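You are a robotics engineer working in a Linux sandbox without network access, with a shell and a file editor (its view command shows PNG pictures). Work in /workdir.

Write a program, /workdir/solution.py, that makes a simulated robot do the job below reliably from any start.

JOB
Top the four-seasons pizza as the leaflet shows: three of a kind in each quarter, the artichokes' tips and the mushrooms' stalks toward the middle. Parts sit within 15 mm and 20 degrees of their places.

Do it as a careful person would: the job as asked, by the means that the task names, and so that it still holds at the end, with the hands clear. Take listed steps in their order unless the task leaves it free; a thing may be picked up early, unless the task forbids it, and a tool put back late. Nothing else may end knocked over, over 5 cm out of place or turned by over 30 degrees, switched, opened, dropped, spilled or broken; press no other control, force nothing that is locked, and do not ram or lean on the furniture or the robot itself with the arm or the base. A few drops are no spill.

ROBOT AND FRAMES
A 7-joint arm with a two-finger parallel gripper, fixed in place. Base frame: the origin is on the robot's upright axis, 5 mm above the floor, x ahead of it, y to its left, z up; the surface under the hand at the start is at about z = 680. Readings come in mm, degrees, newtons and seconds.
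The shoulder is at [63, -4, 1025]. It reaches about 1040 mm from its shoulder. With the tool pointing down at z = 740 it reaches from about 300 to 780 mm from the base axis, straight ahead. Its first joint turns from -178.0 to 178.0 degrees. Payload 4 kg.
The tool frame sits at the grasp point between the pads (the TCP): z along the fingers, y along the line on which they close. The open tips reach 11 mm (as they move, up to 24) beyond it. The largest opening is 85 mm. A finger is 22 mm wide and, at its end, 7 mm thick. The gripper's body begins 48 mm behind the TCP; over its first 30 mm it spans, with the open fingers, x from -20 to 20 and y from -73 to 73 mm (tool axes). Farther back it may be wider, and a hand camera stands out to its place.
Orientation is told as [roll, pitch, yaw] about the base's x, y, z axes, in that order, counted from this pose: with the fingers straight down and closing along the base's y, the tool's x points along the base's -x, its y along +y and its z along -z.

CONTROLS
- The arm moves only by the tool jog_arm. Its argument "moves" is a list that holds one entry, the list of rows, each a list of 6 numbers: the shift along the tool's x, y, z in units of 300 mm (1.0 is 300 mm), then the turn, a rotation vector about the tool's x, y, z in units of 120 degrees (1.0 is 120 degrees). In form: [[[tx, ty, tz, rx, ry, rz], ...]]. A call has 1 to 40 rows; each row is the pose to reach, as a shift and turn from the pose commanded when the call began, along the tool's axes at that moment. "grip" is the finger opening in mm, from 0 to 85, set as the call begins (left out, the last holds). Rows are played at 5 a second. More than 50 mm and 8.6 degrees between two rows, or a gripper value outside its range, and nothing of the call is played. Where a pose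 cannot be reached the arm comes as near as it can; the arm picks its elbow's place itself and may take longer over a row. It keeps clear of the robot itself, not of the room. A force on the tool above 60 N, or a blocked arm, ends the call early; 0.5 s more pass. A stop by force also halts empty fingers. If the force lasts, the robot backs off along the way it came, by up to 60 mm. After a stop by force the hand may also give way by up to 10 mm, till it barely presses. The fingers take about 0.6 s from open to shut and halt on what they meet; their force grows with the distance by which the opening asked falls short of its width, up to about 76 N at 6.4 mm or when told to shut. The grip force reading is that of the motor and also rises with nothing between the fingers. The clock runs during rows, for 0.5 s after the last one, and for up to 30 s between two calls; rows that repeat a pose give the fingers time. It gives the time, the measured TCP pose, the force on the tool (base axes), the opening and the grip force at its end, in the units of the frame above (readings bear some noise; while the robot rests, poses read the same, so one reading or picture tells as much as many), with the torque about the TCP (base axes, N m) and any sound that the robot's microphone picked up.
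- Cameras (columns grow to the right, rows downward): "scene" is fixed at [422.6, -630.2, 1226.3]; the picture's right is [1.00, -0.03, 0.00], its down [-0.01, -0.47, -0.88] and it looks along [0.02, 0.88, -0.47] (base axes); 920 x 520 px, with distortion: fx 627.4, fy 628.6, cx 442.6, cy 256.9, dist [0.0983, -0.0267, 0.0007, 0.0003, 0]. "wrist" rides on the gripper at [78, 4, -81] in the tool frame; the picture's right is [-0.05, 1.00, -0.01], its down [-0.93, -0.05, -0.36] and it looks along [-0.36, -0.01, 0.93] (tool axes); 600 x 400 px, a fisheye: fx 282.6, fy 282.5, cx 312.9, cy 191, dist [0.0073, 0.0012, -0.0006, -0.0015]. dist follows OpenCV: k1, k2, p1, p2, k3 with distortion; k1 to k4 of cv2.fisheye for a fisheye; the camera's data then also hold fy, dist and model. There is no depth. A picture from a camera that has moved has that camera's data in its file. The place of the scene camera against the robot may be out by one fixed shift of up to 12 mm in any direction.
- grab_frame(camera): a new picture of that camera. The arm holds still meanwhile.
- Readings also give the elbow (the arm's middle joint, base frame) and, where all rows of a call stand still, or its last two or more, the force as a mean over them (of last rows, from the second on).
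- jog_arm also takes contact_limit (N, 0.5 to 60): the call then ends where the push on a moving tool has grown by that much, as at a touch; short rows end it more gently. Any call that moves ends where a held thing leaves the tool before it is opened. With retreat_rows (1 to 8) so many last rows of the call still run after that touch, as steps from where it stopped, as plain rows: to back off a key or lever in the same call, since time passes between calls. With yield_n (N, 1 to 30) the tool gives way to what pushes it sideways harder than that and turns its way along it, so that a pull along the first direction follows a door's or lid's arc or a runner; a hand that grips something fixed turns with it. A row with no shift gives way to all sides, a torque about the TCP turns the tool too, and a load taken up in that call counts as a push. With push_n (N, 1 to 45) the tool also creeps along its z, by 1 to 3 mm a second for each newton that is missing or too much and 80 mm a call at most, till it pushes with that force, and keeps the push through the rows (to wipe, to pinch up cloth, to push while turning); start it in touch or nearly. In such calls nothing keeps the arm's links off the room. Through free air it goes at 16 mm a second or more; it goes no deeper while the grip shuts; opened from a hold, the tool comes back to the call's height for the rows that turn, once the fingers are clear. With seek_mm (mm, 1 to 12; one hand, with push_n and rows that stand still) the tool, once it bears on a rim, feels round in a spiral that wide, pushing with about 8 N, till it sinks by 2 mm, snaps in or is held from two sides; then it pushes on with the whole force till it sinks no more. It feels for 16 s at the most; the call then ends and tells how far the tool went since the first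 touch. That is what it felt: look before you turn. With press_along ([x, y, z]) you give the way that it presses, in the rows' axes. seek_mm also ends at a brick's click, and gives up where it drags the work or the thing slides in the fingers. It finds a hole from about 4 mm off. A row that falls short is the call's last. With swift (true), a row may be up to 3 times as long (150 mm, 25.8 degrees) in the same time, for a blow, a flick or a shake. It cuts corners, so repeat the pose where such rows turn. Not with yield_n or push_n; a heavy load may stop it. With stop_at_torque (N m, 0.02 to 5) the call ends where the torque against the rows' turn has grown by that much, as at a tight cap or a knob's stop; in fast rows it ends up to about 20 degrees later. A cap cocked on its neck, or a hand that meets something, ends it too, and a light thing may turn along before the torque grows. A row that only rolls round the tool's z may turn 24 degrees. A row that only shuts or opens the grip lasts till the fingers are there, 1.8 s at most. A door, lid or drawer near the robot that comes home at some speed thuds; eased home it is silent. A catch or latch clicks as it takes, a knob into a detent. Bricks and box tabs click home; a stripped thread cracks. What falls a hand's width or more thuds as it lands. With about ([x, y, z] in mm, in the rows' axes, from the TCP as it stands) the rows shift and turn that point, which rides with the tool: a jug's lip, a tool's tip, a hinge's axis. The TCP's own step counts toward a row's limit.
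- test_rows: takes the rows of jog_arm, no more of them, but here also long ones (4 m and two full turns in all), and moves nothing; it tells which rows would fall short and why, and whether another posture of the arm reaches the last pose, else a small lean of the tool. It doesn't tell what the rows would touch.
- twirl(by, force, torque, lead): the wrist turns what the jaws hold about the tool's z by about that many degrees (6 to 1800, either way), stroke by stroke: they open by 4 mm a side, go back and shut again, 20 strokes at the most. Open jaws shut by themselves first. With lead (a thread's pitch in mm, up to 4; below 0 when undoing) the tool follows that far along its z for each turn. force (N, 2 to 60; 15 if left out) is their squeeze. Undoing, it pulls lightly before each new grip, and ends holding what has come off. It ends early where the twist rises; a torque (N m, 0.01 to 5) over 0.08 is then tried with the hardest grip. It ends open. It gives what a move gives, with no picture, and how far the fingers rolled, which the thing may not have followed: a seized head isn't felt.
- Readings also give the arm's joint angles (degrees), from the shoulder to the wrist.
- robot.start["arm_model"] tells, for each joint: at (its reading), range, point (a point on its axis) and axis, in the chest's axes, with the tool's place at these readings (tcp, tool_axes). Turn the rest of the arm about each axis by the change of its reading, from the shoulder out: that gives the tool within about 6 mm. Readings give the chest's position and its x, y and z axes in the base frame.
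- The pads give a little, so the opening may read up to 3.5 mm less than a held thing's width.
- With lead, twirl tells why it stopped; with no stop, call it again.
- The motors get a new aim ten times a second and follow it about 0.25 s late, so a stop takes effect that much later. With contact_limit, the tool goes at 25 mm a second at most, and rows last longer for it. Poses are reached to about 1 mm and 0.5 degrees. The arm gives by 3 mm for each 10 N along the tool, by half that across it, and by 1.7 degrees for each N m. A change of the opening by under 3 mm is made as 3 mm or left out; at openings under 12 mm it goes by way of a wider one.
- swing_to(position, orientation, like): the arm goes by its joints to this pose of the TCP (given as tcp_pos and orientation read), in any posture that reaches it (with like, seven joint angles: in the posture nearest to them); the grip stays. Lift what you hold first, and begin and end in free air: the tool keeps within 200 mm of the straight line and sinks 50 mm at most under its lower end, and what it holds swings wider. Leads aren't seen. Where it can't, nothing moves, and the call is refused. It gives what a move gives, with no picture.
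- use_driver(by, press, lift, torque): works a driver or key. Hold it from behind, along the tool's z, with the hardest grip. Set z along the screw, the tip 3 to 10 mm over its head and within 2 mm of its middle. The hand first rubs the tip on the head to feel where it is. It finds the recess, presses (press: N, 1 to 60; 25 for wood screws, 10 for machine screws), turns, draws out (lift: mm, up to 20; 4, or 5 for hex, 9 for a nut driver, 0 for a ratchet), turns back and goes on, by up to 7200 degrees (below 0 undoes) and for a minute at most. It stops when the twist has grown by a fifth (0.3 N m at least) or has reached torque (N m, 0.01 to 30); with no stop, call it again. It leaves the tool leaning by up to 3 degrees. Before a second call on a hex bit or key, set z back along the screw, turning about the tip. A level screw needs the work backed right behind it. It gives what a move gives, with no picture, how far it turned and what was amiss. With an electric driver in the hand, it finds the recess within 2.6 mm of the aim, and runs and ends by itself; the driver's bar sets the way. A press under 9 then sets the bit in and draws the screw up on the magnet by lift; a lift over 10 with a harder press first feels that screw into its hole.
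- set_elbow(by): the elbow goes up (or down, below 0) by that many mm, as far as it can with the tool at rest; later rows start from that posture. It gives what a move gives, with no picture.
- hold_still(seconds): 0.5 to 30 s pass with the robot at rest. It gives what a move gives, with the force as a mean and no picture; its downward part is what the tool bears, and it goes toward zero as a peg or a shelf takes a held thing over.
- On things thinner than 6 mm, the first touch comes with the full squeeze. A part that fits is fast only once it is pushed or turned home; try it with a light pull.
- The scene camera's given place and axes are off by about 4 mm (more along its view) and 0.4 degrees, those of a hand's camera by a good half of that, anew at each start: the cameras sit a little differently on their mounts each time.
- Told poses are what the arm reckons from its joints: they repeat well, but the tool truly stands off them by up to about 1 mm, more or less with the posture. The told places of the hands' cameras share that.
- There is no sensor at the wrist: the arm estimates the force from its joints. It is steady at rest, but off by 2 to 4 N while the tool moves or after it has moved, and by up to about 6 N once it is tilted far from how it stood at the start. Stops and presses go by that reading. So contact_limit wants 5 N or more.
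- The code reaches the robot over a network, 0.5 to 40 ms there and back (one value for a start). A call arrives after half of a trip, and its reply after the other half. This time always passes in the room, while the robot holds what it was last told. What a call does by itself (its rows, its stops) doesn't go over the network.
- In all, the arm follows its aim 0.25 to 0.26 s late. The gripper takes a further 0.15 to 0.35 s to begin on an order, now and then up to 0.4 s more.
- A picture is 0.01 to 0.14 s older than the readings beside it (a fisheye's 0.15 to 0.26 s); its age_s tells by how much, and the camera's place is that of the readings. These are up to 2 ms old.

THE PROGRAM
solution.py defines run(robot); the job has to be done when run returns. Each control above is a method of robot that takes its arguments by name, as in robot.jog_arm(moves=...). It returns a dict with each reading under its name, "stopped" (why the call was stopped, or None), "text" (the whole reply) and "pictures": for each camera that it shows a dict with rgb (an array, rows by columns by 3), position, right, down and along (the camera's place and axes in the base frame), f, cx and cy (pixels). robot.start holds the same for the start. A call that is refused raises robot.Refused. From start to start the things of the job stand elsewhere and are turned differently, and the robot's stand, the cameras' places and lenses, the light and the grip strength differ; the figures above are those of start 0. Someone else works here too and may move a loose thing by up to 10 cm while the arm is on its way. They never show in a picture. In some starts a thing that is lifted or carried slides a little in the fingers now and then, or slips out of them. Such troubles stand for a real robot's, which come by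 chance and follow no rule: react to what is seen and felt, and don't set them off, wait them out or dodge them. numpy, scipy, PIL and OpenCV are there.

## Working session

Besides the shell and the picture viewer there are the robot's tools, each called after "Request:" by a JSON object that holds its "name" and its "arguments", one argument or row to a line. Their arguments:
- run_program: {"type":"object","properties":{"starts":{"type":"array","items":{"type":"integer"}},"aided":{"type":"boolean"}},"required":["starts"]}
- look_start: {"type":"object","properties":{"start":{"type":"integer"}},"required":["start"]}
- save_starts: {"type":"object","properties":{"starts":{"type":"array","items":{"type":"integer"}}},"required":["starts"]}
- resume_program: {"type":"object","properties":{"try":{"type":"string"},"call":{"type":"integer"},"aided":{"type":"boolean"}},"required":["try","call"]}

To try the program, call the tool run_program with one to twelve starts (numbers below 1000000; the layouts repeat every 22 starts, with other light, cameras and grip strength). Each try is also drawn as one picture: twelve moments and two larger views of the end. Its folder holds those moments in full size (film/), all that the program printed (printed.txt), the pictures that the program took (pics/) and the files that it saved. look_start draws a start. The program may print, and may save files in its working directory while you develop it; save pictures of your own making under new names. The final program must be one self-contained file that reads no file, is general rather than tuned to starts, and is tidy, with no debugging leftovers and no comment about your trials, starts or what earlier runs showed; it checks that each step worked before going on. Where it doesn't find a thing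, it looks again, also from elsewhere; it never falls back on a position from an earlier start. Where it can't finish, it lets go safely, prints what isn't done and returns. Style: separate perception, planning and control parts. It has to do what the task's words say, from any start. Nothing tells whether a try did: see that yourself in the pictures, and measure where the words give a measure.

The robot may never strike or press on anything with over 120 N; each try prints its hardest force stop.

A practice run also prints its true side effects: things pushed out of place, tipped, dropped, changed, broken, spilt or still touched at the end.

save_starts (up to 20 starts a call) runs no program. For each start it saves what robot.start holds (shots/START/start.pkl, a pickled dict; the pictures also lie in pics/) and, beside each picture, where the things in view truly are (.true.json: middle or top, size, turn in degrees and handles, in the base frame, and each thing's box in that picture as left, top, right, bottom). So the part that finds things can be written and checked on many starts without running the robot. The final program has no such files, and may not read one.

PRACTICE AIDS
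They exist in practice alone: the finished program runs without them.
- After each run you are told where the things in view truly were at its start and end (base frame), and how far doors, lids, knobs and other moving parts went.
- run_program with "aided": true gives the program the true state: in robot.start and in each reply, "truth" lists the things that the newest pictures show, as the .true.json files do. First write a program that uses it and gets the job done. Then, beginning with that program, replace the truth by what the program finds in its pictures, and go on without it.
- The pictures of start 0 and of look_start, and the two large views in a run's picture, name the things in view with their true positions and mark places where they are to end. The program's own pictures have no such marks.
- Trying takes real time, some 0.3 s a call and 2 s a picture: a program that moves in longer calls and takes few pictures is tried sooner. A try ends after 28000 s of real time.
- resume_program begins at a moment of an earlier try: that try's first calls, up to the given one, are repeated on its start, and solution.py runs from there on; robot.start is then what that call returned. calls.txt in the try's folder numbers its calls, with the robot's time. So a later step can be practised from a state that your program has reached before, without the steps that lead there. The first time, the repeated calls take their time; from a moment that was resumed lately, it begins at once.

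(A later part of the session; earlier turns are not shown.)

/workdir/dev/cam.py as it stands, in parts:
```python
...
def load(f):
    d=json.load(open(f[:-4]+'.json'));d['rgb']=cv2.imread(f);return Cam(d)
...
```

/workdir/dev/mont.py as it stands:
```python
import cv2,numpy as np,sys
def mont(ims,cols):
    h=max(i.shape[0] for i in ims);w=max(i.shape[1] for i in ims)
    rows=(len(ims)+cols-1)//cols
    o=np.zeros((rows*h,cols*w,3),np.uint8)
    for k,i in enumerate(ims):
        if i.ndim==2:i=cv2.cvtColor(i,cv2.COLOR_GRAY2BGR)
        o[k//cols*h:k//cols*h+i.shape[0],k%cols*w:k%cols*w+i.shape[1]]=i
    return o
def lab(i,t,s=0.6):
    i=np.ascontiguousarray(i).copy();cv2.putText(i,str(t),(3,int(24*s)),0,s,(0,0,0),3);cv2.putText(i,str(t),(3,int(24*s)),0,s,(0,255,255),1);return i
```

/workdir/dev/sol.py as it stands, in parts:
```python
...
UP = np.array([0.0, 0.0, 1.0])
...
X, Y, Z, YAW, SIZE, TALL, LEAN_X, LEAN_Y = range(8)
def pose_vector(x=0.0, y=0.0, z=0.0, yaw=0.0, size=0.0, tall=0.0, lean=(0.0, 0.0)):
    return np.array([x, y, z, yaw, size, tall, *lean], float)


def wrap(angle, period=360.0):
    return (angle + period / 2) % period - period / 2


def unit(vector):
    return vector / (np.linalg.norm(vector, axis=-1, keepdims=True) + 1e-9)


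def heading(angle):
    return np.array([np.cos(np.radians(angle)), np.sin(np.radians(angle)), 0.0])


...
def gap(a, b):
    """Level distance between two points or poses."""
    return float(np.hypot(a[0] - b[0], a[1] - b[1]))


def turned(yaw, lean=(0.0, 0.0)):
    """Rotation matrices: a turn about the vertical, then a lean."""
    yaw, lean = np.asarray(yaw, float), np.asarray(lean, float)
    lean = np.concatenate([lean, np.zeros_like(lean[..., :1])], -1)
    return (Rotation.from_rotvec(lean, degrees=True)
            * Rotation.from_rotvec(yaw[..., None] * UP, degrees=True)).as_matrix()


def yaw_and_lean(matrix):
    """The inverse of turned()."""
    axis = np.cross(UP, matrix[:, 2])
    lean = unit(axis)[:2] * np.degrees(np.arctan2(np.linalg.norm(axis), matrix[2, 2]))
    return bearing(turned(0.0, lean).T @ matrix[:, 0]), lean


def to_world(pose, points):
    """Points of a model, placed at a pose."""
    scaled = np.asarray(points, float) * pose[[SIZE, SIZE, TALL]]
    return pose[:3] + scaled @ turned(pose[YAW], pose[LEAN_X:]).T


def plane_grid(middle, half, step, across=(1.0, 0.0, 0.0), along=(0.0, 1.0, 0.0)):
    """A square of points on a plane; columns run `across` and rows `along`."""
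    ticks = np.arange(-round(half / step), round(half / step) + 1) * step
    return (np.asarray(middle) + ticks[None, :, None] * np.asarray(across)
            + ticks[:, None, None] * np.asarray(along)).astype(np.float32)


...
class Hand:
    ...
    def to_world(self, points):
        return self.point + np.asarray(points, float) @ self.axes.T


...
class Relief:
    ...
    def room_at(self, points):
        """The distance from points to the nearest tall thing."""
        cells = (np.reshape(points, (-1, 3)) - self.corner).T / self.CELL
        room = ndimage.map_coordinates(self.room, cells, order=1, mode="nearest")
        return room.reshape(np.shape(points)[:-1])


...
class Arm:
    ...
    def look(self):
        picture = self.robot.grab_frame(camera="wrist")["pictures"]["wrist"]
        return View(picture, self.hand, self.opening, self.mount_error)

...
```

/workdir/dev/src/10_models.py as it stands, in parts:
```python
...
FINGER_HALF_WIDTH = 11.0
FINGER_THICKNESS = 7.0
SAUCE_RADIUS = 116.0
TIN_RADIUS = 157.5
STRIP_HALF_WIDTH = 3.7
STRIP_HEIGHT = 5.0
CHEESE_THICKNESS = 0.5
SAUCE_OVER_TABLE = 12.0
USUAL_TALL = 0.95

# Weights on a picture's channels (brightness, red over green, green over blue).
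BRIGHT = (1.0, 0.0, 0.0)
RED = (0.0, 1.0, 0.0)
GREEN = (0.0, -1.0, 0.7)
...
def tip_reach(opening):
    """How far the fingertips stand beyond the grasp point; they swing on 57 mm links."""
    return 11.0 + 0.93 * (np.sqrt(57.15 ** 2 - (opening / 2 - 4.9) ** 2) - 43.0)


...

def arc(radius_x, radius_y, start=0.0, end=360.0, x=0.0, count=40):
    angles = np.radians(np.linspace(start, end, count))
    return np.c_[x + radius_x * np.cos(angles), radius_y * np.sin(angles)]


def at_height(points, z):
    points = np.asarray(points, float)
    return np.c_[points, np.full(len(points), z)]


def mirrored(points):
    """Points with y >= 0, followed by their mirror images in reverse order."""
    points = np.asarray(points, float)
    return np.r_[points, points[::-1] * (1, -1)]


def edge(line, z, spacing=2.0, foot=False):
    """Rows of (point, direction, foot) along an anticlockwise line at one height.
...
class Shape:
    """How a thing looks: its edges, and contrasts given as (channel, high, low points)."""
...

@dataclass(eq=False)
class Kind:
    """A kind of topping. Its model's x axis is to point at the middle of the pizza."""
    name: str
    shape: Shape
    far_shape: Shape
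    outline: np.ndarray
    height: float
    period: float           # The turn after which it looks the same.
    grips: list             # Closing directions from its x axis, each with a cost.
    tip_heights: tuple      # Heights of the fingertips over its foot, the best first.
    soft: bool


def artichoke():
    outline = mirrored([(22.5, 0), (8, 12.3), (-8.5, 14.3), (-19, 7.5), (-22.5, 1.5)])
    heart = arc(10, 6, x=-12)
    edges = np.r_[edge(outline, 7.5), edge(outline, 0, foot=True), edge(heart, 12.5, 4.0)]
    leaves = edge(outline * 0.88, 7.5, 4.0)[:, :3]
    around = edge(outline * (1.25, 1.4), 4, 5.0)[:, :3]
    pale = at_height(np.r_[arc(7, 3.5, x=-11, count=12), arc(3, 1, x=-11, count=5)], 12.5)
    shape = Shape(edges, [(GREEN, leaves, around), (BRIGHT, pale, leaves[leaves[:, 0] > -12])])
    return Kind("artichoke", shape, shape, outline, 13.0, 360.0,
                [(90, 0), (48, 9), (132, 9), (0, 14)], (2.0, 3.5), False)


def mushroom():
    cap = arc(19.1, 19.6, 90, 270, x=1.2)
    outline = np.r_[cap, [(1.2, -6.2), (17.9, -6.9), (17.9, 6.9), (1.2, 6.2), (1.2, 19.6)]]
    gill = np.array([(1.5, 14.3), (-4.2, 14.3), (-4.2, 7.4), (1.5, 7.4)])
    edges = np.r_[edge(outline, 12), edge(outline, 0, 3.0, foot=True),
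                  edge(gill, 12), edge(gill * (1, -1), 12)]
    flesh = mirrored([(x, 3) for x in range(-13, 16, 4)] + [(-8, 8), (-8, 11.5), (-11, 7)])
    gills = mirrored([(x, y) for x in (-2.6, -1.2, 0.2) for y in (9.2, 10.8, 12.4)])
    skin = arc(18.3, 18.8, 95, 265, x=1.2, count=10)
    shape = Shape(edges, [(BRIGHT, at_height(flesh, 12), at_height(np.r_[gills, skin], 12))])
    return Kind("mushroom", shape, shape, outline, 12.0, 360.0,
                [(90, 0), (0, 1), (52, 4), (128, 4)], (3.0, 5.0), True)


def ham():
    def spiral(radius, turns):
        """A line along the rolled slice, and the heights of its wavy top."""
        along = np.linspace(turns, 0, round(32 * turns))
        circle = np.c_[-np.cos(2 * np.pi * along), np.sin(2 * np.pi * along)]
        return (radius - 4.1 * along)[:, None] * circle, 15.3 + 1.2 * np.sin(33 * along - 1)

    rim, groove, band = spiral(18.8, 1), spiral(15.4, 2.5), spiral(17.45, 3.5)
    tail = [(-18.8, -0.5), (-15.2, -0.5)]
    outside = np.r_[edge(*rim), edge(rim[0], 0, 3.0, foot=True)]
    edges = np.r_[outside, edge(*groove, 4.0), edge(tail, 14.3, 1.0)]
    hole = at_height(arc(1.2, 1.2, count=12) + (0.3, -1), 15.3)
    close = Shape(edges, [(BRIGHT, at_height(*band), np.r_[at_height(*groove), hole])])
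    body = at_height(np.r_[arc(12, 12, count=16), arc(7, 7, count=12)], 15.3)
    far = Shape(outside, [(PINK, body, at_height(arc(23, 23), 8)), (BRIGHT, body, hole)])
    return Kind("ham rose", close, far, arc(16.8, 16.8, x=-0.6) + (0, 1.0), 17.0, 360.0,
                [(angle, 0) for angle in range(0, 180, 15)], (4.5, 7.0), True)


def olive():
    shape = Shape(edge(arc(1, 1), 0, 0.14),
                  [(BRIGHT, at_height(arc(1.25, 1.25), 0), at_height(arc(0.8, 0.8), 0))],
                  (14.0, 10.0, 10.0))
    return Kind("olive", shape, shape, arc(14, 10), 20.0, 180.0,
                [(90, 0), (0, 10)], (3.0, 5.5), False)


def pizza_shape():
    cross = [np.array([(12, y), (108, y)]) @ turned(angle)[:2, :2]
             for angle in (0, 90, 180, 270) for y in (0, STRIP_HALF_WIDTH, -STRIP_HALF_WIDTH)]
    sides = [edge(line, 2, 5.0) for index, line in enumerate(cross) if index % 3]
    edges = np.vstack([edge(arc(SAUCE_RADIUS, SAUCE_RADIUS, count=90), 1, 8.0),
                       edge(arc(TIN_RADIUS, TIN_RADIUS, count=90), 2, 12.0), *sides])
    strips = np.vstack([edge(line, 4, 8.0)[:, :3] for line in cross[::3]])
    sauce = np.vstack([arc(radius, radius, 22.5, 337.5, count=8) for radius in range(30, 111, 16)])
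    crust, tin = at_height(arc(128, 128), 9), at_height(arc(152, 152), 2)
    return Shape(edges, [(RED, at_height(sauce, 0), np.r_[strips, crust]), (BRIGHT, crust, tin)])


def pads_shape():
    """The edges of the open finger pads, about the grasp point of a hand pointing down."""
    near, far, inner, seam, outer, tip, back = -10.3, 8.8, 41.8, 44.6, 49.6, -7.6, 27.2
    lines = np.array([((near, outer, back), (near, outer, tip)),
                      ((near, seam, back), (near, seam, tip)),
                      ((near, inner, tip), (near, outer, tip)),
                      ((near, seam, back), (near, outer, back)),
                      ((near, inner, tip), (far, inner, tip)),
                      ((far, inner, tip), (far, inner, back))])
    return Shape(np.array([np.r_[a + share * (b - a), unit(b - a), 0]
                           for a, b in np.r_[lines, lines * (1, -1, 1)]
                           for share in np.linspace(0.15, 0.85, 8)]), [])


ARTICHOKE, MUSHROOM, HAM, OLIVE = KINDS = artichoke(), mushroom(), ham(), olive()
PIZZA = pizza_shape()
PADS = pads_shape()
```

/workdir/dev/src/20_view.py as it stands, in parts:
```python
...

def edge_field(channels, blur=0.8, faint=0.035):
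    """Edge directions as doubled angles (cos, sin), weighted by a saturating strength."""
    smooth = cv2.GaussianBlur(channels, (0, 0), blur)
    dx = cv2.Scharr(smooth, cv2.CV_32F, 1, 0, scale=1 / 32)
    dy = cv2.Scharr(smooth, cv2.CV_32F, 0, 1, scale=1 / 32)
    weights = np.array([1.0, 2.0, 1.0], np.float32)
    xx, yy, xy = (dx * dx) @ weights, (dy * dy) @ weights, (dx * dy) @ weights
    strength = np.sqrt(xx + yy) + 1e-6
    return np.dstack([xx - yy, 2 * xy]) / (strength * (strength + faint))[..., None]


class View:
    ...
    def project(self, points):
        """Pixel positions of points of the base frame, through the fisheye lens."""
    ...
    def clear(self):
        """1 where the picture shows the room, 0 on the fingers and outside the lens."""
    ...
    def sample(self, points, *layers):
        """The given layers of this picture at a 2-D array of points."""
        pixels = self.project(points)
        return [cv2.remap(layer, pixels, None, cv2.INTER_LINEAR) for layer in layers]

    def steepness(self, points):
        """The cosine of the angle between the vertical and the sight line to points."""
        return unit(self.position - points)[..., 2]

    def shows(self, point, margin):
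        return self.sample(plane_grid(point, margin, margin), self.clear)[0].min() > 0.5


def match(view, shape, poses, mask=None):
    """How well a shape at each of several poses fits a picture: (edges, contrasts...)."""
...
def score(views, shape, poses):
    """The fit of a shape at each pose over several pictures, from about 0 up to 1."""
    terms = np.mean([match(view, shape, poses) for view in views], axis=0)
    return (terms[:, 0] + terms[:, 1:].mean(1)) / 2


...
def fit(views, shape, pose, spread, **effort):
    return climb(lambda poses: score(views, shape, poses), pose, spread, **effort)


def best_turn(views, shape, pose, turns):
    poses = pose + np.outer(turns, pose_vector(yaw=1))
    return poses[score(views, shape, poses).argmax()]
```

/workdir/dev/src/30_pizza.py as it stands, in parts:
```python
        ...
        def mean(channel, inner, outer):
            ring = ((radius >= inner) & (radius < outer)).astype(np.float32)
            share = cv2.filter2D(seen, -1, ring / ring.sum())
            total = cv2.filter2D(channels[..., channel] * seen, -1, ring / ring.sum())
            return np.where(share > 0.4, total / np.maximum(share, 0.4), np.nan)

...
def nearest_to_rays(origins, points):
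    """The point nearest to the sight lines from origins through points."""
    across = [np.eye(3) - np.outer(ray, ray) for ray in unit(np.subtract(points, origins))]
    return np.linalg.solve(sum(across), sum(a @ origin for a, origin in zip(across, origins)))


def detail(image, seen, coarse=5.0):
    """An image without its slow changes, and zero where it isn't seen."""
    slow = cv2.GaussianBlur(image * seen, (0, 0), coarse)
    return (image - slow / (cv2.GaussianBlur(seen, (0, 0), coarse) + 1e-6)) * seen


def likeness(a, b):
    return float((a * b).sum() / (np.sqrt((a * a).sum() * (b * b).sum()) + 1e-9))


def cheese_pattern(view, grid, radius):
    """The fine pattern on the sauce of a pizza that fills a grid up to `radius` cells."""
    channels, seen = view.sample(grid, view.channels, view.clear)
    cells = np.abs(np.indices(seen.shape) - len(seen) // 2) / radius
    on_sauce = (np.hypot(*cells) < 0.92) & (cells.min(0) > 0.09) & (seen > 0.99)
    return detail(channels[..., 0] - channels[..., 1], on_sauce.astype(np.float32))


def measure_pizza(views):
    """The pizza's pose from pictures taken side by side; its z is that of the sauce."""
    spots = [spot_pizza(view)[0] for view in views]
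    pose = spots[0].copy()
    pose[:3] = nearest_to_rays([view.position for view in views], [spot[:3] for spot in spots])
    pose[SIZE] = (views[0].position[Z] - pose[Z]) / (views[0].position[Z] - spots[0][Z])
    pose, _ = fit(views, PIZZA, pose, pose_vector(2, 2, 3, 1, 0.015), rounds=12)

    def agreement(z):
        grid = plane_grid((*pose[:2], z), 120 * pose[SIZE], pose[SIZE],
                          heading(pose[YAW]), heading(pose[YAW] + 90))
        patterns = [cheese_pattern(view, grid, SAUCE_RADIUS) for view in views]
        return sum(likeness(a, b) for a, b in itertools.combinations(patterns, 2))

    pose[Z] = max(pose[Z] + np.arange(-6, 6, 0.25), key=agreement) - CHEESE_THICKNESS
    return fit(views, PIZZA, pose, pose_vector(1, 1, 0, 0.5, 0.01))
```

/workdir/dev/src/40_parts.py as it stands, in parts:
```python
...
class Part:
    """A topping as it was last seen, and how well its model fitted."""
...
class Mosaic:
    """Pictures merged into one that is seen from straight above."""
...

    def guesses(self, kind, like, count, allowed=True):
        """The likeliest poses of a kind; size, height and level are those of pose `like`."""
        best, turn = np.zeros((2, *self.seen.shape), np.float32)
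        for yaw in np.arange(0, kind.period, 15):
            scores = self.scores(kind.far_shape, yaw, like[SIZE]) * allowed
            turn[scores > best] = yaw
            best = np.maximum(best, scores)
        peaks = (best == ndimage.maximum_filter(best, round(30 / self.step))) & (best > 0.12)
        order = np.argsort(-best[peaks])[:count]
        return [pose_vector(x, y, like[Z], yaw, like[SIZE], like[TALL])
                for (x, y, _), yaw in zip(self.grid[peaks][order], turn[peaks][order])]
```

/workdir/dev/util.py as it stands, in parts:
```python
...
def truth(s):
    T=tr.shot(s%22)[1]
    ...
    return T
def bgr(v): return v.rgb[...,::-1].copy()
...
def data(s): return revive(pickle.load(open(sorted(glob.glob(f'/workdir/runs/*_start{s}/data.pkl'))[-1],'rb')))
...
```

View /workdir/view/a.jpg

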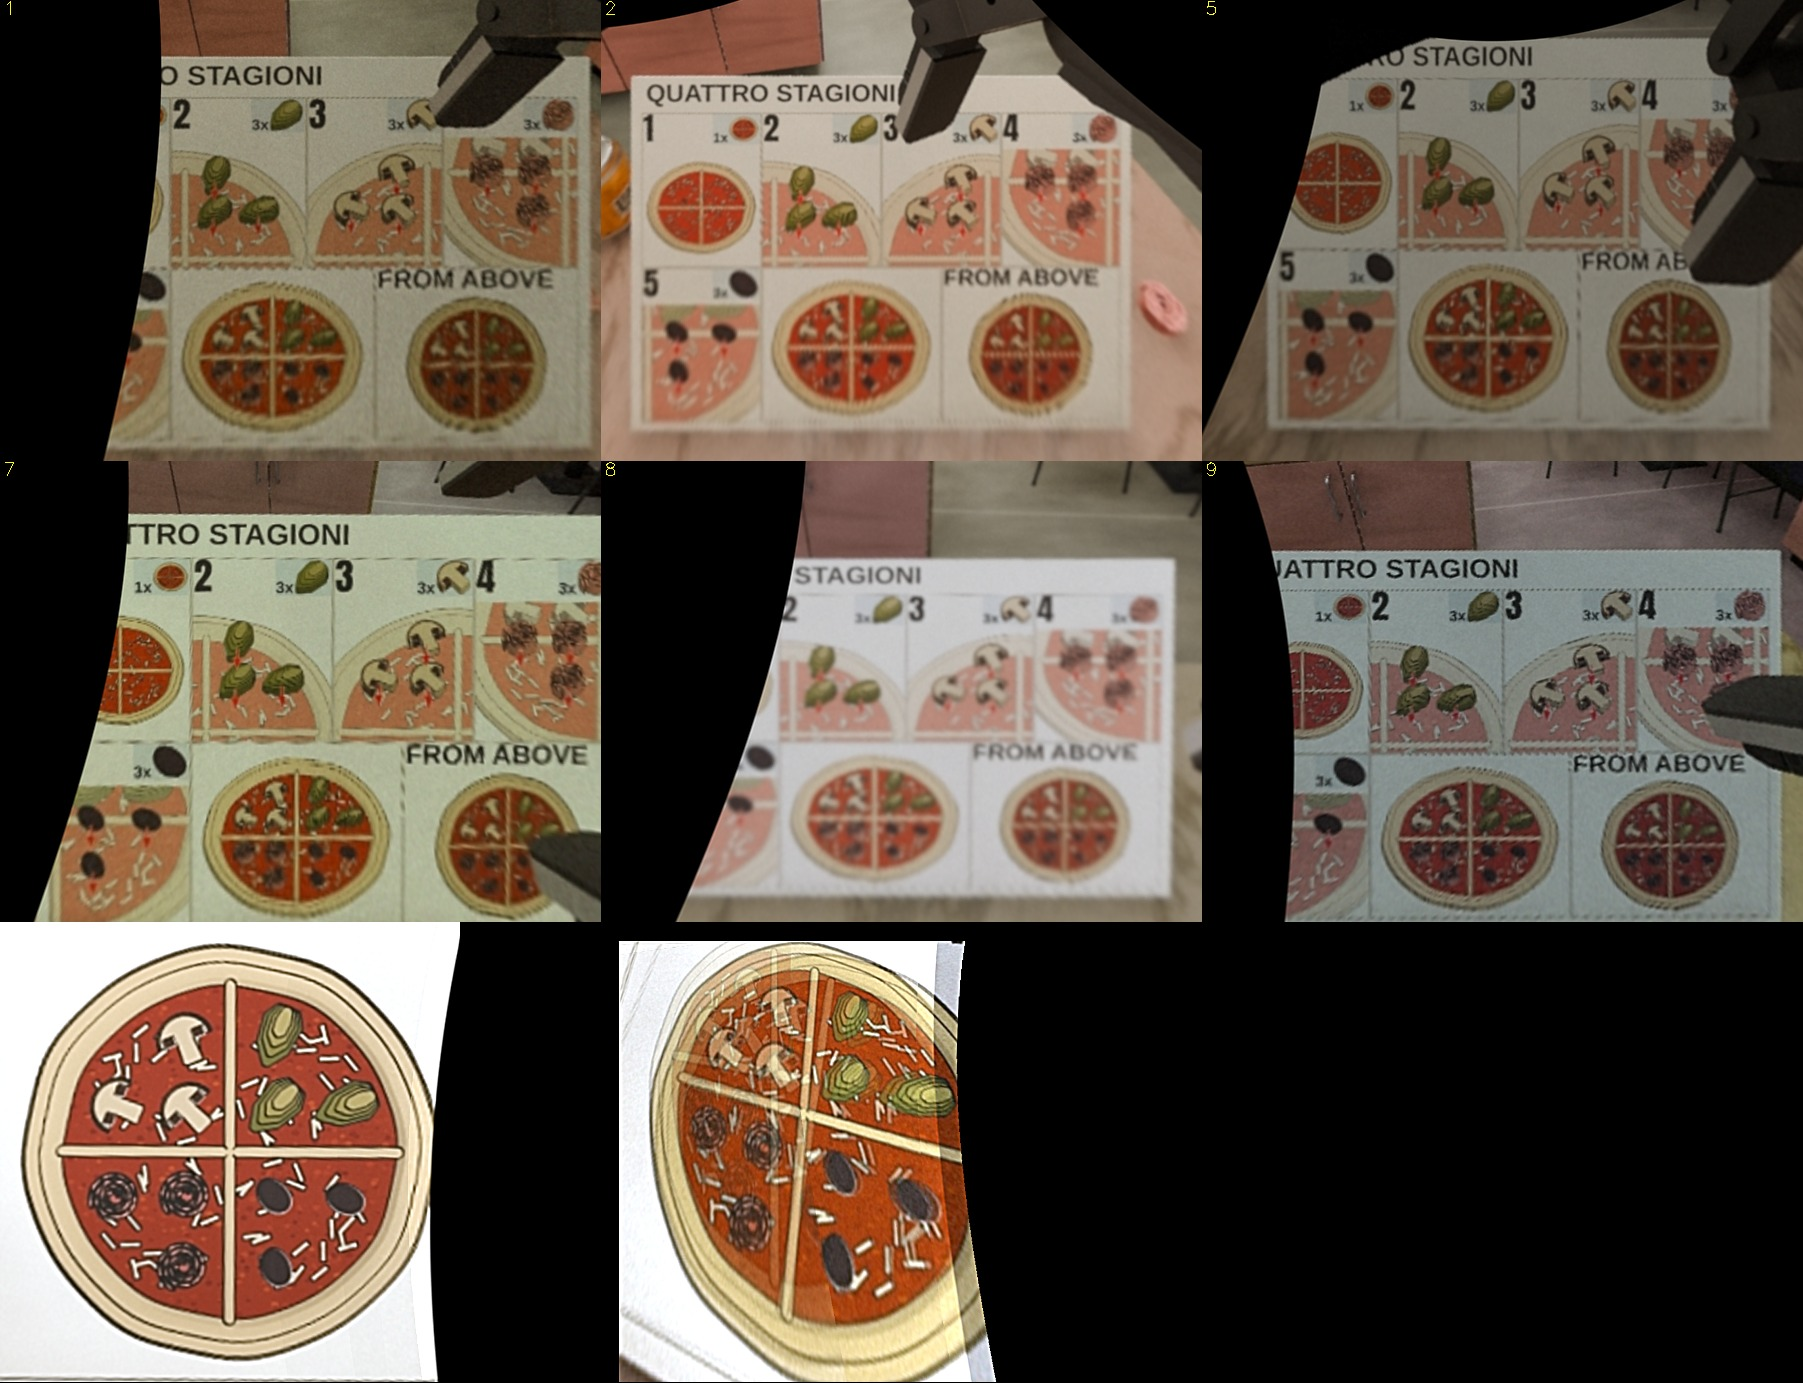

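```bash
cd /workdir && python - <<'E'
p='dev/src/10_models.py';s=open(p).read()
s=s.replace('''    shape: Shape
    far_shape: Shape
    outline: np.ndarray
''','''    shapes: list            # How it looks from close by and, where that differs, from afar.
    outline: np.ndarray
''').replace('''    tip_heights: tuple      # Heights of the fingertips over its foot, the best first.
    soft: bool
''','''    tip_heights: tuple      # The best and the greatest height of the fingertips over its foot.
    soft: bool

    @cached_property
    def footprint(self):
        return edge(self.outline, 0, 1.0)[:, :3]

    @cached_property
    def body(self):
        """Points that fill it."""
        return np.vstack([edge(self.outline * share, self.height * level, 3.0)[:, :3]
                          for share in (1, 0.7, 0.35) for level in (0.3, 0.65, 1)])
''')
s=s.replace('Kind("artichoke", shape, shape,','Kind("artichoke", [shape],').replace('Kind("mushroom", shape, shape,','Kind("mushroom", [shape],').replace('Kind("ham rose", close, far,','Kind("ham rose", [close, far],')
s=s.replace('''Kind("olive", shape, shape, arc(14, 10), 20.0, 180.0,
                [(90, 0), (0, 10)], (3.0, 5.5), False)''','''Kind("olive", [shape], arc(14, 10), 20.0, 180.0, [(90, 0), (0, 10)], (4.5, 7.5), False)''')
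s=s.replace('(2.0, 3.5)','(2.2, 4.7)').replace('(3.0, 5.0)','(4.0, 7.0)').replace('(4.5, 7.0)','(5.5, 11.0)')
s=s.replace("outline = mirrored([(22.5, 0), (8, 12.3), (-8.5, 14.3), (-19, 7.5), (-22.5, 1.5)])","outline = mirrored([(22.5, 0), (8, 12.3), (-8.5, 14.3), (-19, 7.5), (-22.5, 1.5)])")
a=s.index('def pizza_shape');b=s.index('def pads_shape')
s=s[:a]+'''def pizza_shapes():
    """The pizza in its tin, and as the leaflet draws it."""
    cross = [np.array([(12, y), (108, y)]) @ turned(angle)[:2, :2]
             for angle in (0, 90, 180, 270) for y in (0, STRIP_HALF_WIDTH, -STRIP_HALF_WIDTH)]
    sides = [edge(line, 2, 5.0) for index, line in enumerate(cross) if index % 3]
    edges = np.vstack([edge(arc(SAUCE_RADIUS, SAUCE_RADIUS, count=90), 1, 8.0), *sides])
    strips = np.vstack([edge(line, 4, 8.0)[:, :3] for line in cross[::3]])
    sauce = np.vstack([arc(radius, radius, 22.5, 337.5, count=8) for radius in range(30, 111, 16)])
    crust, tin = at_height(arc(128, 128), 9), at_height(arc(152, 152), 2)
    real = Shape(np.r_[edges, edge(arc(TIN_RADIUS, TIN_RADIUS, count=90), 2, 12.0)],
                 [(RED, at_height(sauce, 0), np.r_[strips, crust]), (BRIGHT, crust, tin)])
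    margin = np.vstack([arc(106, 106, angle + 9, angle + 81, count=12) for angle in range(0, 360, 90)])
    return real, Shape(edges, [(RED, at_height(margin, 0), crust)])


'''+s[b:]
s=s.replace('PIZZA = pizza_shape()','PIZZA, DRAWN_PIZZA = pizza_shapes()')
s=s.replace('STRIP_HEIGHT = 5.0\n','STRIP_HEIGHT = 5.0\nCRUST_HEIGHT = 11.0\n').replace('USUAL_TALL = 0.95\n','USUAL_TALL = 0.95\nQUARTER_PLACES = np.array([(32.0, 32.0, 0.0), (32.0, 80.0, 0.0), (80.0, 32.0, 0.0)])\n')
s=s.replace('''def arc(radius_x''','''def finger_points(opening):
    """Points, in the tool frame, that fill the ends of both fingers; the tips come first."""
    return np.array([(x, side * (opening / 2 + y), tip_reach(opening) - back)
                     for back in (0, 4, 8, 13, 19, 27, 36) for side in (1, -1)
                     for x in np.linspace(-FINGER_HALF_WIDTH, FINGER_HALF_WIDTH, 7)
                     for y in np.linspace(0, FINGER_THICKNESS * (1 if back < 12 else 2), 3)])


def arc(radius_x''')
open(p,'w').write(s)

p='dev/src/40_parts.py';s=open(p).read()
s=s.replace('''    def guesses(self, kind, like, count, allowed=True):
        """The likeliest poses of a kind; size, height and level are those of pose `like`."""''','''    def guesses(self, shape, period, like, allowed, count=7):
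        """The likeliest poses of a shape; size, height and level are those of pose `like`."""''').replace('np.arange(0, kind.period, 15)','np.arange(0, period, 15)').replace('kind.far_shape','shape')
s+='''def find_parts(views, kinds, like, half, relief):
    """What looks like toppings within `half` of pose `like`, the likeliest first."""
    step = (views[0].position[Z] - like[Z]) / 320
    mosaic = Mosaic(views, like[:3] + 12 * UP, half, step)
    allowed = relief.room_at(mosaic.grid) > 12
    found = []
    for kind, shape in ((kind, shape) for kind in kinds for shape in kind.shapes):
        for guess in mosaic.guesses(shape, kind.period, like, allowed):
            seeing = [view for view in views if view.shows(guess[:3], 20)]
            seeing.sort(key=lambda view: -view.steepness(guess[:3]))
            if len(seeing) >= 2:
                found.append(Part(kind, *fit(seeing[:4], shape, guess, pose_vector(1.5, 1.5, 5, 8),
                                             rounds=7)))
    found = sorted((part for part in found if part.score > LIKELY), key=lambda part: -part.score)
    return [part for index, part in enumerate(found)
            if all(gap(part.pose, better.pose) > 14 for better in found[:index])]


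def track(view, part, shift, turn):
    """A part in one picture, at its known level and within a shift and turn of its pose."""
    turns = np.arange(-min(turn, part.kind.period / 2), min(turn + 1, part.kind.period / 2), 15)
    shape, poses = part.kind.shapes[0], np.tile(part.pose, ((2 * round(shift / 1.5) + 1) ** 2, 1))
    poses[:, :3] = plane_grid(part.pose[:3], shift, 1.5).reshape(-1, 3)
    leaders = []
    for trials in (poses + pose_vector(yaw=yaw) for yaw in turns):
        ratings = score([view], shape, trials)
        leaders.append((trials[ratings.argmax()], ratings.max()))
    leaders.sort(key=lambda found: -found[1])
    fits = [fit([view], shape, pose, pose_vector(0.7, 0.7, 0, 8), rounds=6, count=60)
            for pose, _ in leaders[:3]]
    return Part(part.kind, *max(fits, key=lambda found: found[1]))


def refine(views, part):
    """A part's pose and size from several pictures; it leans only if that fits much better."""
    shape = part.kind.shapes[0]
    level = Part(part.kind, *fit(views, shape, part.pose, [
        pose_vector(x=0.5), pose_vector(y=0.5), pose_vector(z=1), pose_vector(yaw=4),
        pose_vector(size=0.015), pose_vector(z=-0.04 * part.kind.height, tall=0.05)]))
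    if shape.radii:
        return level
    rise = np.radians(10) * part.kind.height * 0.8
    leaning = Part(part.kind, *fit(views, shape, level.pose, [
        pose_vector(x=0.7), pose_vector(y=0.7), pose_vector(z=1.5), pose_vector(yaw=4),
        pose_vector(y=rise, lean=(10, 0)), pose_vector(x=-rise, lean=(0, 10))], rounds=12))
    better = leaning.score > level.score + 0.05 and np.hypot(*leaning.pose[LEAN_X:]) > 8
    return leaning if better else level


def measure_part(views, part):
    """A part near where it was last seen, from close pictures taken side by side."""
    upright = Part(part.kind, np.r_[part.pose[:LEAN_X], 0, 0], 0.0)
    spots = [track(view, upright, 12, 180) for view in views]
    top = 0.7 * part.kind.height * UP
    pose = max(spots, key=lambda spot: spot.score).pose.copy()
    pose[:3] = nearest_to_rays([view.position for view in views],
                               [spot.pose[:3] + top for spot in spots]) - top
    return refine(views, Part(part.kind, pose, 0.0))


class Clutter:
    """Sharp edges around a part: they mark rims and things that a finger could meet."""
    HALF = 60

    def __init__(self, views, part):
        self.middle = part.pose[:3] + 8 * UP
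        grid = plane_grid(self.middle, self.HALF, 1.0)
        own = to_world(part.pose, np.r_[part.kind.footprint, part.kind.body])
        total, count = 0.0, 1e-3
        for view in views:
            mask = view.clear.copy()
            cv2.fillConvexPoly(mask, cv2.convexHull(view.project(own).round().astype(np.int32)), 0)
            channels, seen = view.sample(grid, view.channels, mask)
            seen = ndimage.binary_erosion(seen > 0.99, iterations=2)
            total += np.linalg.norm(edge_field(channels), axis=-1) * seen
            count += seen
        self.density = cv2.GaussianBlur(np.clip((total / count - 0.4) / 0.25, 0, 1), (0, 0), 1.5)

    def at(self, points):
        cells = (points - self.middle)[:, 1::-1].T + self.HALF
        return ndimage.map_coordinates(self.density, cells, order=1)


'''
s=s.replace('@dataclass(eq=False)\nclass Part','@dataclass(eq=False)\nclass Part')
open(p,'w').write(s)

p='dev/src/20_view.py';s=open(p).read()
s=s.replace('''def edge_field(''','''LIKELY = 0.45       # The least score at which something is worth a closer look.
SURE = 0.55         # The least score at which a close picture counts as showing it.


def edge_field(''',1)
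a=s.index('def best_turn');s=s[:a]
open(p,'w').write(s)

p='dev/src/30_pizza.py';s=open(p).read()
a=s.index('def cheese_pattern');b=s.index('def measure_pizza')
s=s[:a]+'''def cheese_pattern(view, pose):
    """The fine pattern on the sauce of a real or drawn pizza, in the pizza's own frame."""
    grid = plane_grid((0, 0, 0), 120, 1.0)
    channels, seen = view.sample(to_world(pose, grid), view.channels, view.clear)
    on_sauce = ((np.linalg.norm(grid, axis=-1) < SAUCE_RADIUS - 9)
                & (np.abs(grid[..., :2]).min(-1) > STRIP_HALF_WIDTH + 6) & (seen > 0.99))
    return detail(channels[..., 0] - channels[..., 1], on_sauce.astype(np.float32))


'''+s[b:]
s=s.replace('''        grid = plane_grid((*pose[:2], z), 120 * pose[SIZE], pose[SIZE],
                          heading(pose[YAW]), heading(pose[YAW] + 90))
        patterns = [cheese_pattern(view, grid, SAUCE_RADIUS) for view in views]
''','''        patterns = [cheese_pattern(view, np.r_[pose[:Z], z, pose[YAW:]]) for view in views]
''')
s+='''def quarter_turn(views, pizza, pattern):
    """The pizza's pose, of the four that look alike, in which its cheese fits a pattern.

    Also gives by how much that pose fits better than the next.
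    """
    poses = [pizza + pose_vector(yaw=yaw) for yaw in (0, 90, 180, 270)]
    fits = [likeness(sum(cheese_pattern(view, pose) for view in views), pattern) for pose in poses]
    return poses[np.argmax(fits)], float(np.diff(np.sort(fits))[-1])


def pizza_in_place(view, pizza):
    pose, _ = fit([view], PIZZA, pizza, pose_vector(1, 1, 0, 0.5), rounds=5, count=50)
    return (match(view, PIZZA, pose[None])[0, 0] > 0.35 and gap(pose, pizza) < 4
            and abs(pose[YAW] - pizza[YAW]) < 2.5)


'''
open(p,'w').write(s)
E
cat > dev/src/45_leaflet.py <<'E'
def find_drawing(views, relief):
    """The pose of the leaflet's last picture, the finished pizza from above, or None."""
    if len(relief.points) < 500:
        return None
    random = np.random.default_rng(0)
    points = random.choice(relief.points, 5000)
    a, b, c = random.choice(points, (3, 1000))
    normals = unit(np.cross(b - a, c - a))
    on_plane = np.abs(points @ normals.T - (a * normals).sum(1)) < 5
    sloping = np.abs(np.abs(normals[:, 2]) - 0.55) < 0.35
    sheet = points[on_plane[:, (on_plane.sum(0) * sloping).argmax()]]
    sheet = sheet[np.linalg.norm(sheet - np.median(sheet, 0), axis=1) < 260]
    normal = np.linalg.svd(sheet - sheet.mean(0), full_matrices=False)[2][2]
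    normal *= np.sign(normal[2])
    right = unit(np.cross(UP, normal))
    up = np.cross(normal, right)

    spots = plane_grid(sheet.mean(0), 240, 5.0, right, up).reshape(-1, 3)
    spots = spots[np.abs(spots[:, 2] - relief.table - 65) < 40]
    yaw, lean = yaw_and_lean(np.c_[right, up, normal])
    poses = np.array([pose_vector(*spot, yaw, size, 0, lean)
                      for spot in spots for size in (0.33, 0.38, 0.43)])
    facing = sorted(views, key=lambda view: -unit(view.position - sheet.mean(0)) @ normal)[:9]
    ratings = np.sort([score([view], DRAWN_PIZZA, poses) for view in facing], 0)[-3:].mean(0)
    good = ratings > max(0.35, 0.7 * ratings.max())
    if not good.any():
        return None
    across = poses[:, :3] @ right
    return poses[(ratings * (across > across[good].max() - 40)).argmax()]


def read_drawing(views, drawing):
    """The kind in each quarter of the drawn pizza, its cheese pattern and the fit's score."""
    places = np.array([QUARTER_PLACES @ turned(yaw).T for yaw in (0, 90, 180, 270)])
    inward = -unit(places)[:, :, None]
    aside = np.cross(UP, inward)
    middles = places[:, :, None] + inward * np.array([-7, -3, 3, 7])[:, None]
    flanks = places[:, :, None] + aside * np.array([-15, -13, 13, 15])[:, None]
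    grid = plane_grid((0, 0, 0), 120, 1.0)
    bare = np.linalg.norm(grid[:, :, None] - places.reshape(-1, 3), axis=-1).min(-1) > 21

    middle, flank, pattern, scores = 0.0, 0.0, 0.0, []
    for view in views:
        pose, _ = fit([view], DRAWN_PIZZA, drawing, pose_vector(4, 4, 4, 2, 0.02), count=300)
        pose, rating = fit([view], DRAWN_PIZZA, pose, pose_vector(0.5, 0.5, 0.5, 1, 0.01, 0, (4, 4)),
                           rounds=12, count=200)
        middle, flank = (total + view.sample(to_world(pose, points.reshape(4, -1, 3)),
                                             view.channels)[0].mean(1)
                         for total, points in ((middle, middles), (flank, flanks)))
        pattern += cheese_pattern(view, pose) * bare
        scores.append(rating)
    signs = {ARTICHOKE: middle @ GREEN, MUSHROOM: middle @ BRIGHT,
             HAM: (middle - flank) @ RED, OLIVE: (flank - middle) @ RED - middle @ BRIGHT}
    quarters = max(itertools.permutations(KINDS),
                   key=lambda kinds: sum(signs[kind][index] for index, kind in enumerate(kinds)))
    return quarters, pattern, min(scores)


E
cat > dev/t_leaf.py <<'E'
from util import *
o=[]
for s in (1,2,4,5,7,8,9,11,13,16,19,20):
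    d=data(s);pz=d['pz'];V=sum(d['pass'],[]);r=pickle.load(open(f'/workdir/dev/cache/relief{s}.pkl','rb'));t=time.time()
    p=find_drawing(V,r);t=time.time()-t
    n=turned(p[YAW],p[LEAN_X:])[:,2]
    vs=sorted([v for v in V if v.shows(p[:3],50)],key=lambda v:np.linalg.norm(v.position-p[:3])/(unit(v.position-p[:3])@n).clip(.01))[:4]
    q,pat,sc=read_drawing(vs,p);pz,_=measure_pizza(d['close']);pz,mg=quarter_turn(d['close'],pz,pat)
    T=[x for x in truth(s) if x['name'].startswith('pizza b')]
    print(s,round(t,1),p[2]-r.table,p[4],[k.name[0] for k in q],round(sc,2),round(mg,2),T and round(wrap(pz[YAW]-T[0]['yaw'])),round(wrap(pz[YAW]-p[YAW])))
    g=to_world(p,plane_grid((0,0,0),170,1.5))[::-1];o.append(lab(cv2.remap(bgr(vs[0]),vs[0].project(g),None,2),s))
cv2.imwrite('/workdir/view/a.jpg',mont(o,6),[1,92])
E
cd dev; python t_leaf.py
```

```text
1 2.8 64.71797071047274 0.38 ['a', 'm', 'h', 'o'] 0.84 0.01 90 146
2 2.6 59.97302114001184 0.33 ['a', 'm', 'o', 'h'] 0.81 0.01 -179 -175
4 2.5 57.22733073767699 0.38 ['a', 'm', 'o', 'h'] 0.82 0.0 0 -15
5 2.7 66.59771175608046 0.38 ['a', 'm', 'o', 'h'] 0.82 0.01 1 55
7 2.7 68.80108136171884 0.43 ['a', 'm', 'h', 'o'] 0.87 0.01 -90 -109
8 2.7 56.92943024719182 0.33 ['a', 'm', 'o', 'h'] 0.75 0.01 -90 -58
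9 2.7 59.99228209178568 0.38 ['a', 'm', 'h', 'o'] 0.86 0.0 0 43
11 2.6 60.60033908880155 0.38 ['a', 'm', 'h', 'o'] 0.86 0.0 0 -9
13 2.5 63.31073827354237 0.33 ['a', 'm', 'o', 'h'] 0.82 0.01 -180 124
16 2.4 73.85647815827542 0.43 ['a', 'm', 'h', 'o'] 0.86 0.0 -180 -129
19 2.4 70.21543209043637 0.38 ['a', 'm', 'o', 'h'] 0.83 0.01 1 2
20 2.4 63.75234898495921 0.33 ['a', 'm', 'o', 'h'] 0.81 0.01 90 71
```

View /workdir/view/a.jpg

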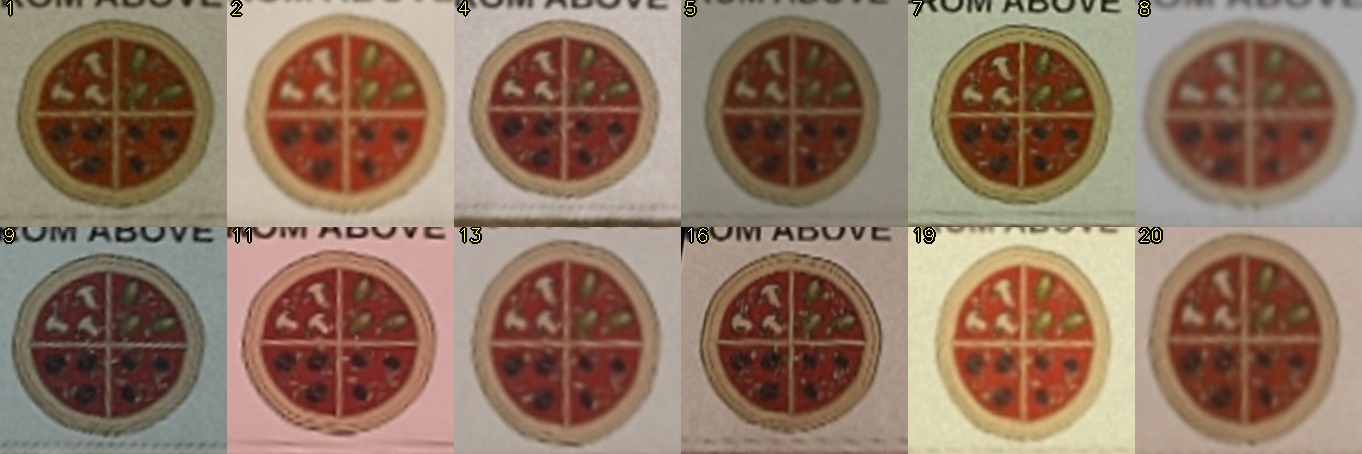

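```bash
cd /workdir && python - <<'E'
p='dev/src/10_models.py';s=open(p).read()
s=s.replace('''    return real, Shape(edges, [(RED, at_height(margin, 0), crust)])
''','''    drawn = Shape(np.c_[on_page(edges[:, :3]), on_page(edges[:, 3:6]), edges[:, 6]],
                  [(RED, on_page(margin), on_page(np.r_[strips, crust]))])
    return real, drawn
''').replace('''def mirrored(points):''','''def on_page(points):
    """Points as seen from above, drawn on an upright page."""
    return points[..., :2] @ np.array([(1.0, 0.0, 0.0), (0.0, 0.0, 1.0)])


def mirrored(points):''')
s=s.replace('QUARTER_PLACES = np.array([(32.0, 32.0, 0.0), (32.0, 80.0, 0.0), (80.0, 32.0, 0.0)])\n','''SAUCE_GRID = plane_grid((0, 0, 0), 120, 1.0)
PLACES = np.array([np.array([(32, 32, 0), (32, 80, 0), (80, 32, 0)]) @ turned(quarter).T
                   for quarter in (0, 90, 180, 270)])
''')
open(p,'w').write(s)
p='dev/src/30_pizza.py';s=open(p).read()
a=s.index('def cheese_pattern');b=s.index('def measure_pizza')
s=s[:a]+'''def cheese_pattern(view, pose, grid=SAUCE_GRID, bare=True):
    """The fine pattern on the sauce of a real or drawn pizza, in the pizza's own frame."""
    channels, seen = view.sample(to_world(pose, grid), view.channels, view.clear)
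    on_sauce = ((np.linalg.norm(SAUCE_GRID, axis=-1) < SAUCE_RADIUS - 11) & bare
                & (np.abs(SAUCE_GRID[..., :2]).min(-1) > STRIP_HALF_WIDTH + 6) & (seen > 0.99))
    return detail(channels[..., 0] - channels[..., 1], on_sauce.astype(np.float32))


'''+s[b:]
open(p,'w').write(s)
p='dev/src/45_leaflet.py';s=open(p).read()
s=s.replace('np.c_[right, up, normal]','np.c_[right, -normal, up]').replace('yaw, size, 0, lean','yaw, size, size, lean')
s=s[:s.index('def read_drawing')]+'''def fit_drawing(view, drawing):
    pose, _ = fit([view], DRAWN_PIZZA, drawing, pose_vector(4, 4, 4, 2, 0.02, 0.02), count=300)
    return fit([view], DRAWN_PIZZA, pose, pose_vector(0.5, 0.5, 0.5, 2, 0.01, 0.01, (2, 2)),
               rounds=12, count=200)


def read_drawing(views, drawing):
    """The kind in each quarter of the drawn pizza, its cheese pattern and the fit's score."""
    inward = -unit(PLACES)[:, :, None]
    middles = PLACES[:, :, None] + inward * np.array([-7, -3, 3, 7])[:, None]
    flanks = PLACES[:, :, None] + np.cross(UP, inward) * np.array([-15, -13, 13, 15])[:, None]
    bare = np.linalg.norm(SAUCE_GRID[:, :, None] - PLACES.reshape(-1, 3), axis=-1).min(-1) > 22

    middle, flank, pattern, scores = 0.0, 0.0, 0.0, []
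    for view in views:
        pose, rating = fit_drawing(view, drawing)
        middle, flank = (total + view.sample(to_world(pose, on_page(points).reshape(4, -1, 3)),
                                             view.channels)[0].mean(1)
                         for total, points in ((middle, middles), (flank, flanks)))
        pattern += cheese_pattern(view, pose, on_page(SAUCE_GRID), bare)
        scores.append(rating)
    # Ham roses and olives are both drawn dark; the roses are the wider.
    signs = {ARTICHOKE: 2 * middle @ GREEN, MUSHROOM: middle @ BRIGHT,
             HAM: -flank @ BRIGHT, OLIVE: (flank - middle) @ BRIGHT}
    quarters = max(itertools.permutations(KINDS),
                   key=lambda kinds: sum(signs[kind][index] for index, kind in enumerate(kinds)))
    return quarters, pattern, min(scores)


'''
open(p,'w').write(s)
E
cd dev; python - <<'E'
s=open('t_leaf.py').read()
s=s.replace("    g=to_world(p,plane_grid((0,0,0),170,1.5))[::-1];o.append(lab(cv2.remap(bgr(vs[0]),vs[0].project(g),None,2),s))","""    g=to_world(fit_drawing(vs[0],p)[0],on_page(SAUCE_GRID))[::-1];im=lab(cv2.remap(bgr(vs[0]),vs[0].project(g),None,2),s)
    for x in PLACES.reshape(-1,3):cv2.circle(im,(int(120+x[0]),int(120-x[1])),2,(255,255,0),-1)
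    o.append(im)
    if T:pz[YAW]+=90*round(wrap(T[0]['yaw']-pz[YAW])/90)
    real=sum(cheese_pattern(v,pz) for v in d['close']);o.append(np.clip(np.dstack([real/real.std(),real/real.std(),pat/pat.std()])*40+60,0,255).astype(np.uint8)[::-1])""")
open('t_leaf.py','w').write(s)
E
python t_leaf.py
```

```text
1 3.1 64.71797071047274 0.38 ['a', 'm', 'h', 'o'] 0.72 0.01 90 146
2 2.7 59.97302114001184 0.33 ['a', 'm', 'h', 'o'] 0.66 0.02 -179 -175
4 2.7 57.22733073767699 0.33 ['a', 'm', 'h', 'o'] 0.72 0.0 0 -15
5 2.7 66.59771175608046 0.38 ['a', 'm', 'h', 'o'] 0.76 0.01 1 55
7 2.9 68.80108136171884 0.38 ['a', 'm', 'h', 'o'] 0.8 0.0 90 71
8 2.9 56.92943024719182 0.33 ['a', 'm', 'h', 'o'] 0.58 0.0 -90 -58
9 2.8 59.99228209178568 0.38 ['a', 'm', 'h', 'o'] 0.77 0.0 -90 -47
11 2.8 60.60033908880155 0.38 ['a', 'm', 'h', 'o'] 0.79 0.01 90 81
13 2.7 63.31073827354237 0.33 ['a', 'm', 'h', 'o'] 0.73 0.0 -180 124
16 2.6 73.85647815827542 0.43 ['a', 'm', 'h', 'o'] 0.76 0.01 -180 -129
19 2.8 74.67453853574887 0.43 ['a', 'm', 'h', 'o'] 0.74 0.0 -89 -88
20 2.7 63.75234898495921 0.33 ['a', 'm', 'h', 'o'] 0.66 0.0 90 71
```

View /workdir/view/a.jpg

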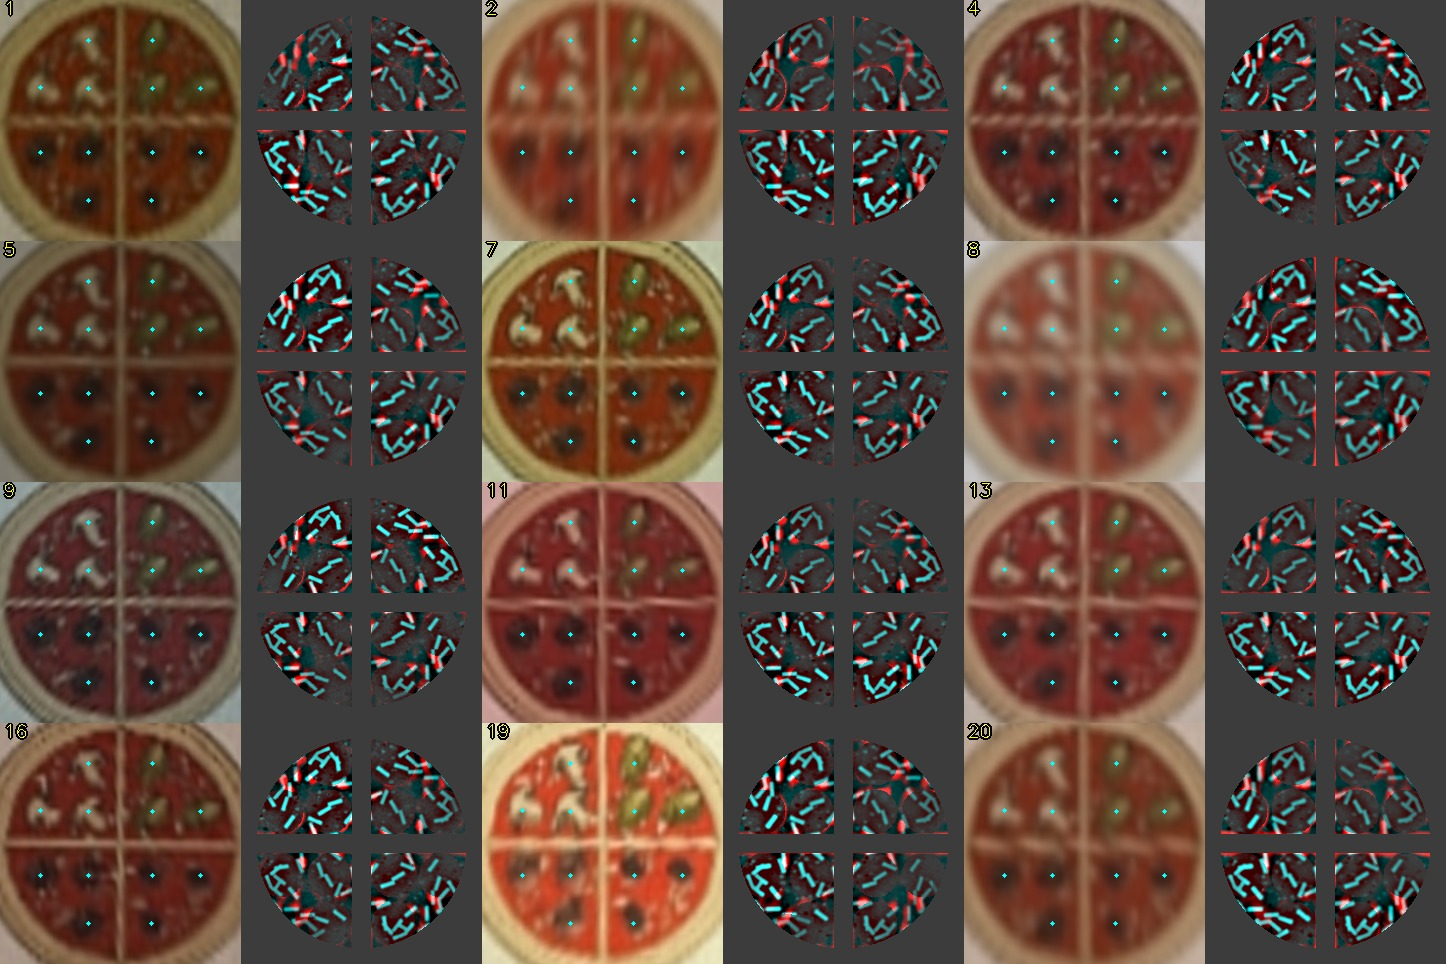

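```bash
cd /workdir/dev && cat > t_sym.py <<'E'
from util import *
o=[];acc=0;n=0;R=[]
for s in (1,2,4,5,7,9,11,13,16,19):
    d=data(s);pz,_=measure_pizza(d['close'])
    T=[x for x in truth(s) if x['name'].startswith('pizza b')]
    pz[YAW]+=90*round(wrap(T[0]['yaw']-pz[YAW])/90)
    g=to_world(pz,plane_grid((0,0,0),160,.4))[::-1]
    a=0;w=1e-3
    for v in d['close']:
        i,m=v.sample(g,v.rgb,v.clear);m=(m>.99)[...,None];a=a+i*m*1.;w=w+m
    acc=acc+a;n=n+w
    if s in(7,16):o.append((a/w).astype(np.uint8)[...,::-1])
A=(acc/n)[...,::-1];A=np.clip(A*1.4,0,255);o=[A.astype(np.uint8)]
P=cv2.imread('panel0.png');k=905/290*.4;P=cv2.warpAffine(P,np.array([[k,0,500-400*k],[0,k,500-400*k]]),(801,801),flags=cv2.WARP_INVERSE_MAP|1).astype(float)
o.append(P.astype(np.uint8))
for I,g in((A,6),(P,2)):o.append(np.clip(128+g*(I-np.median([np.rot90(I,j) for j in range(4)],0)),0,255).astype(np.uint8))
cv2.imwrite('/workdir/view/a.jpg',mont(o,2),[1,92])
E
python t_sym.py
```

```text
(no output)
```

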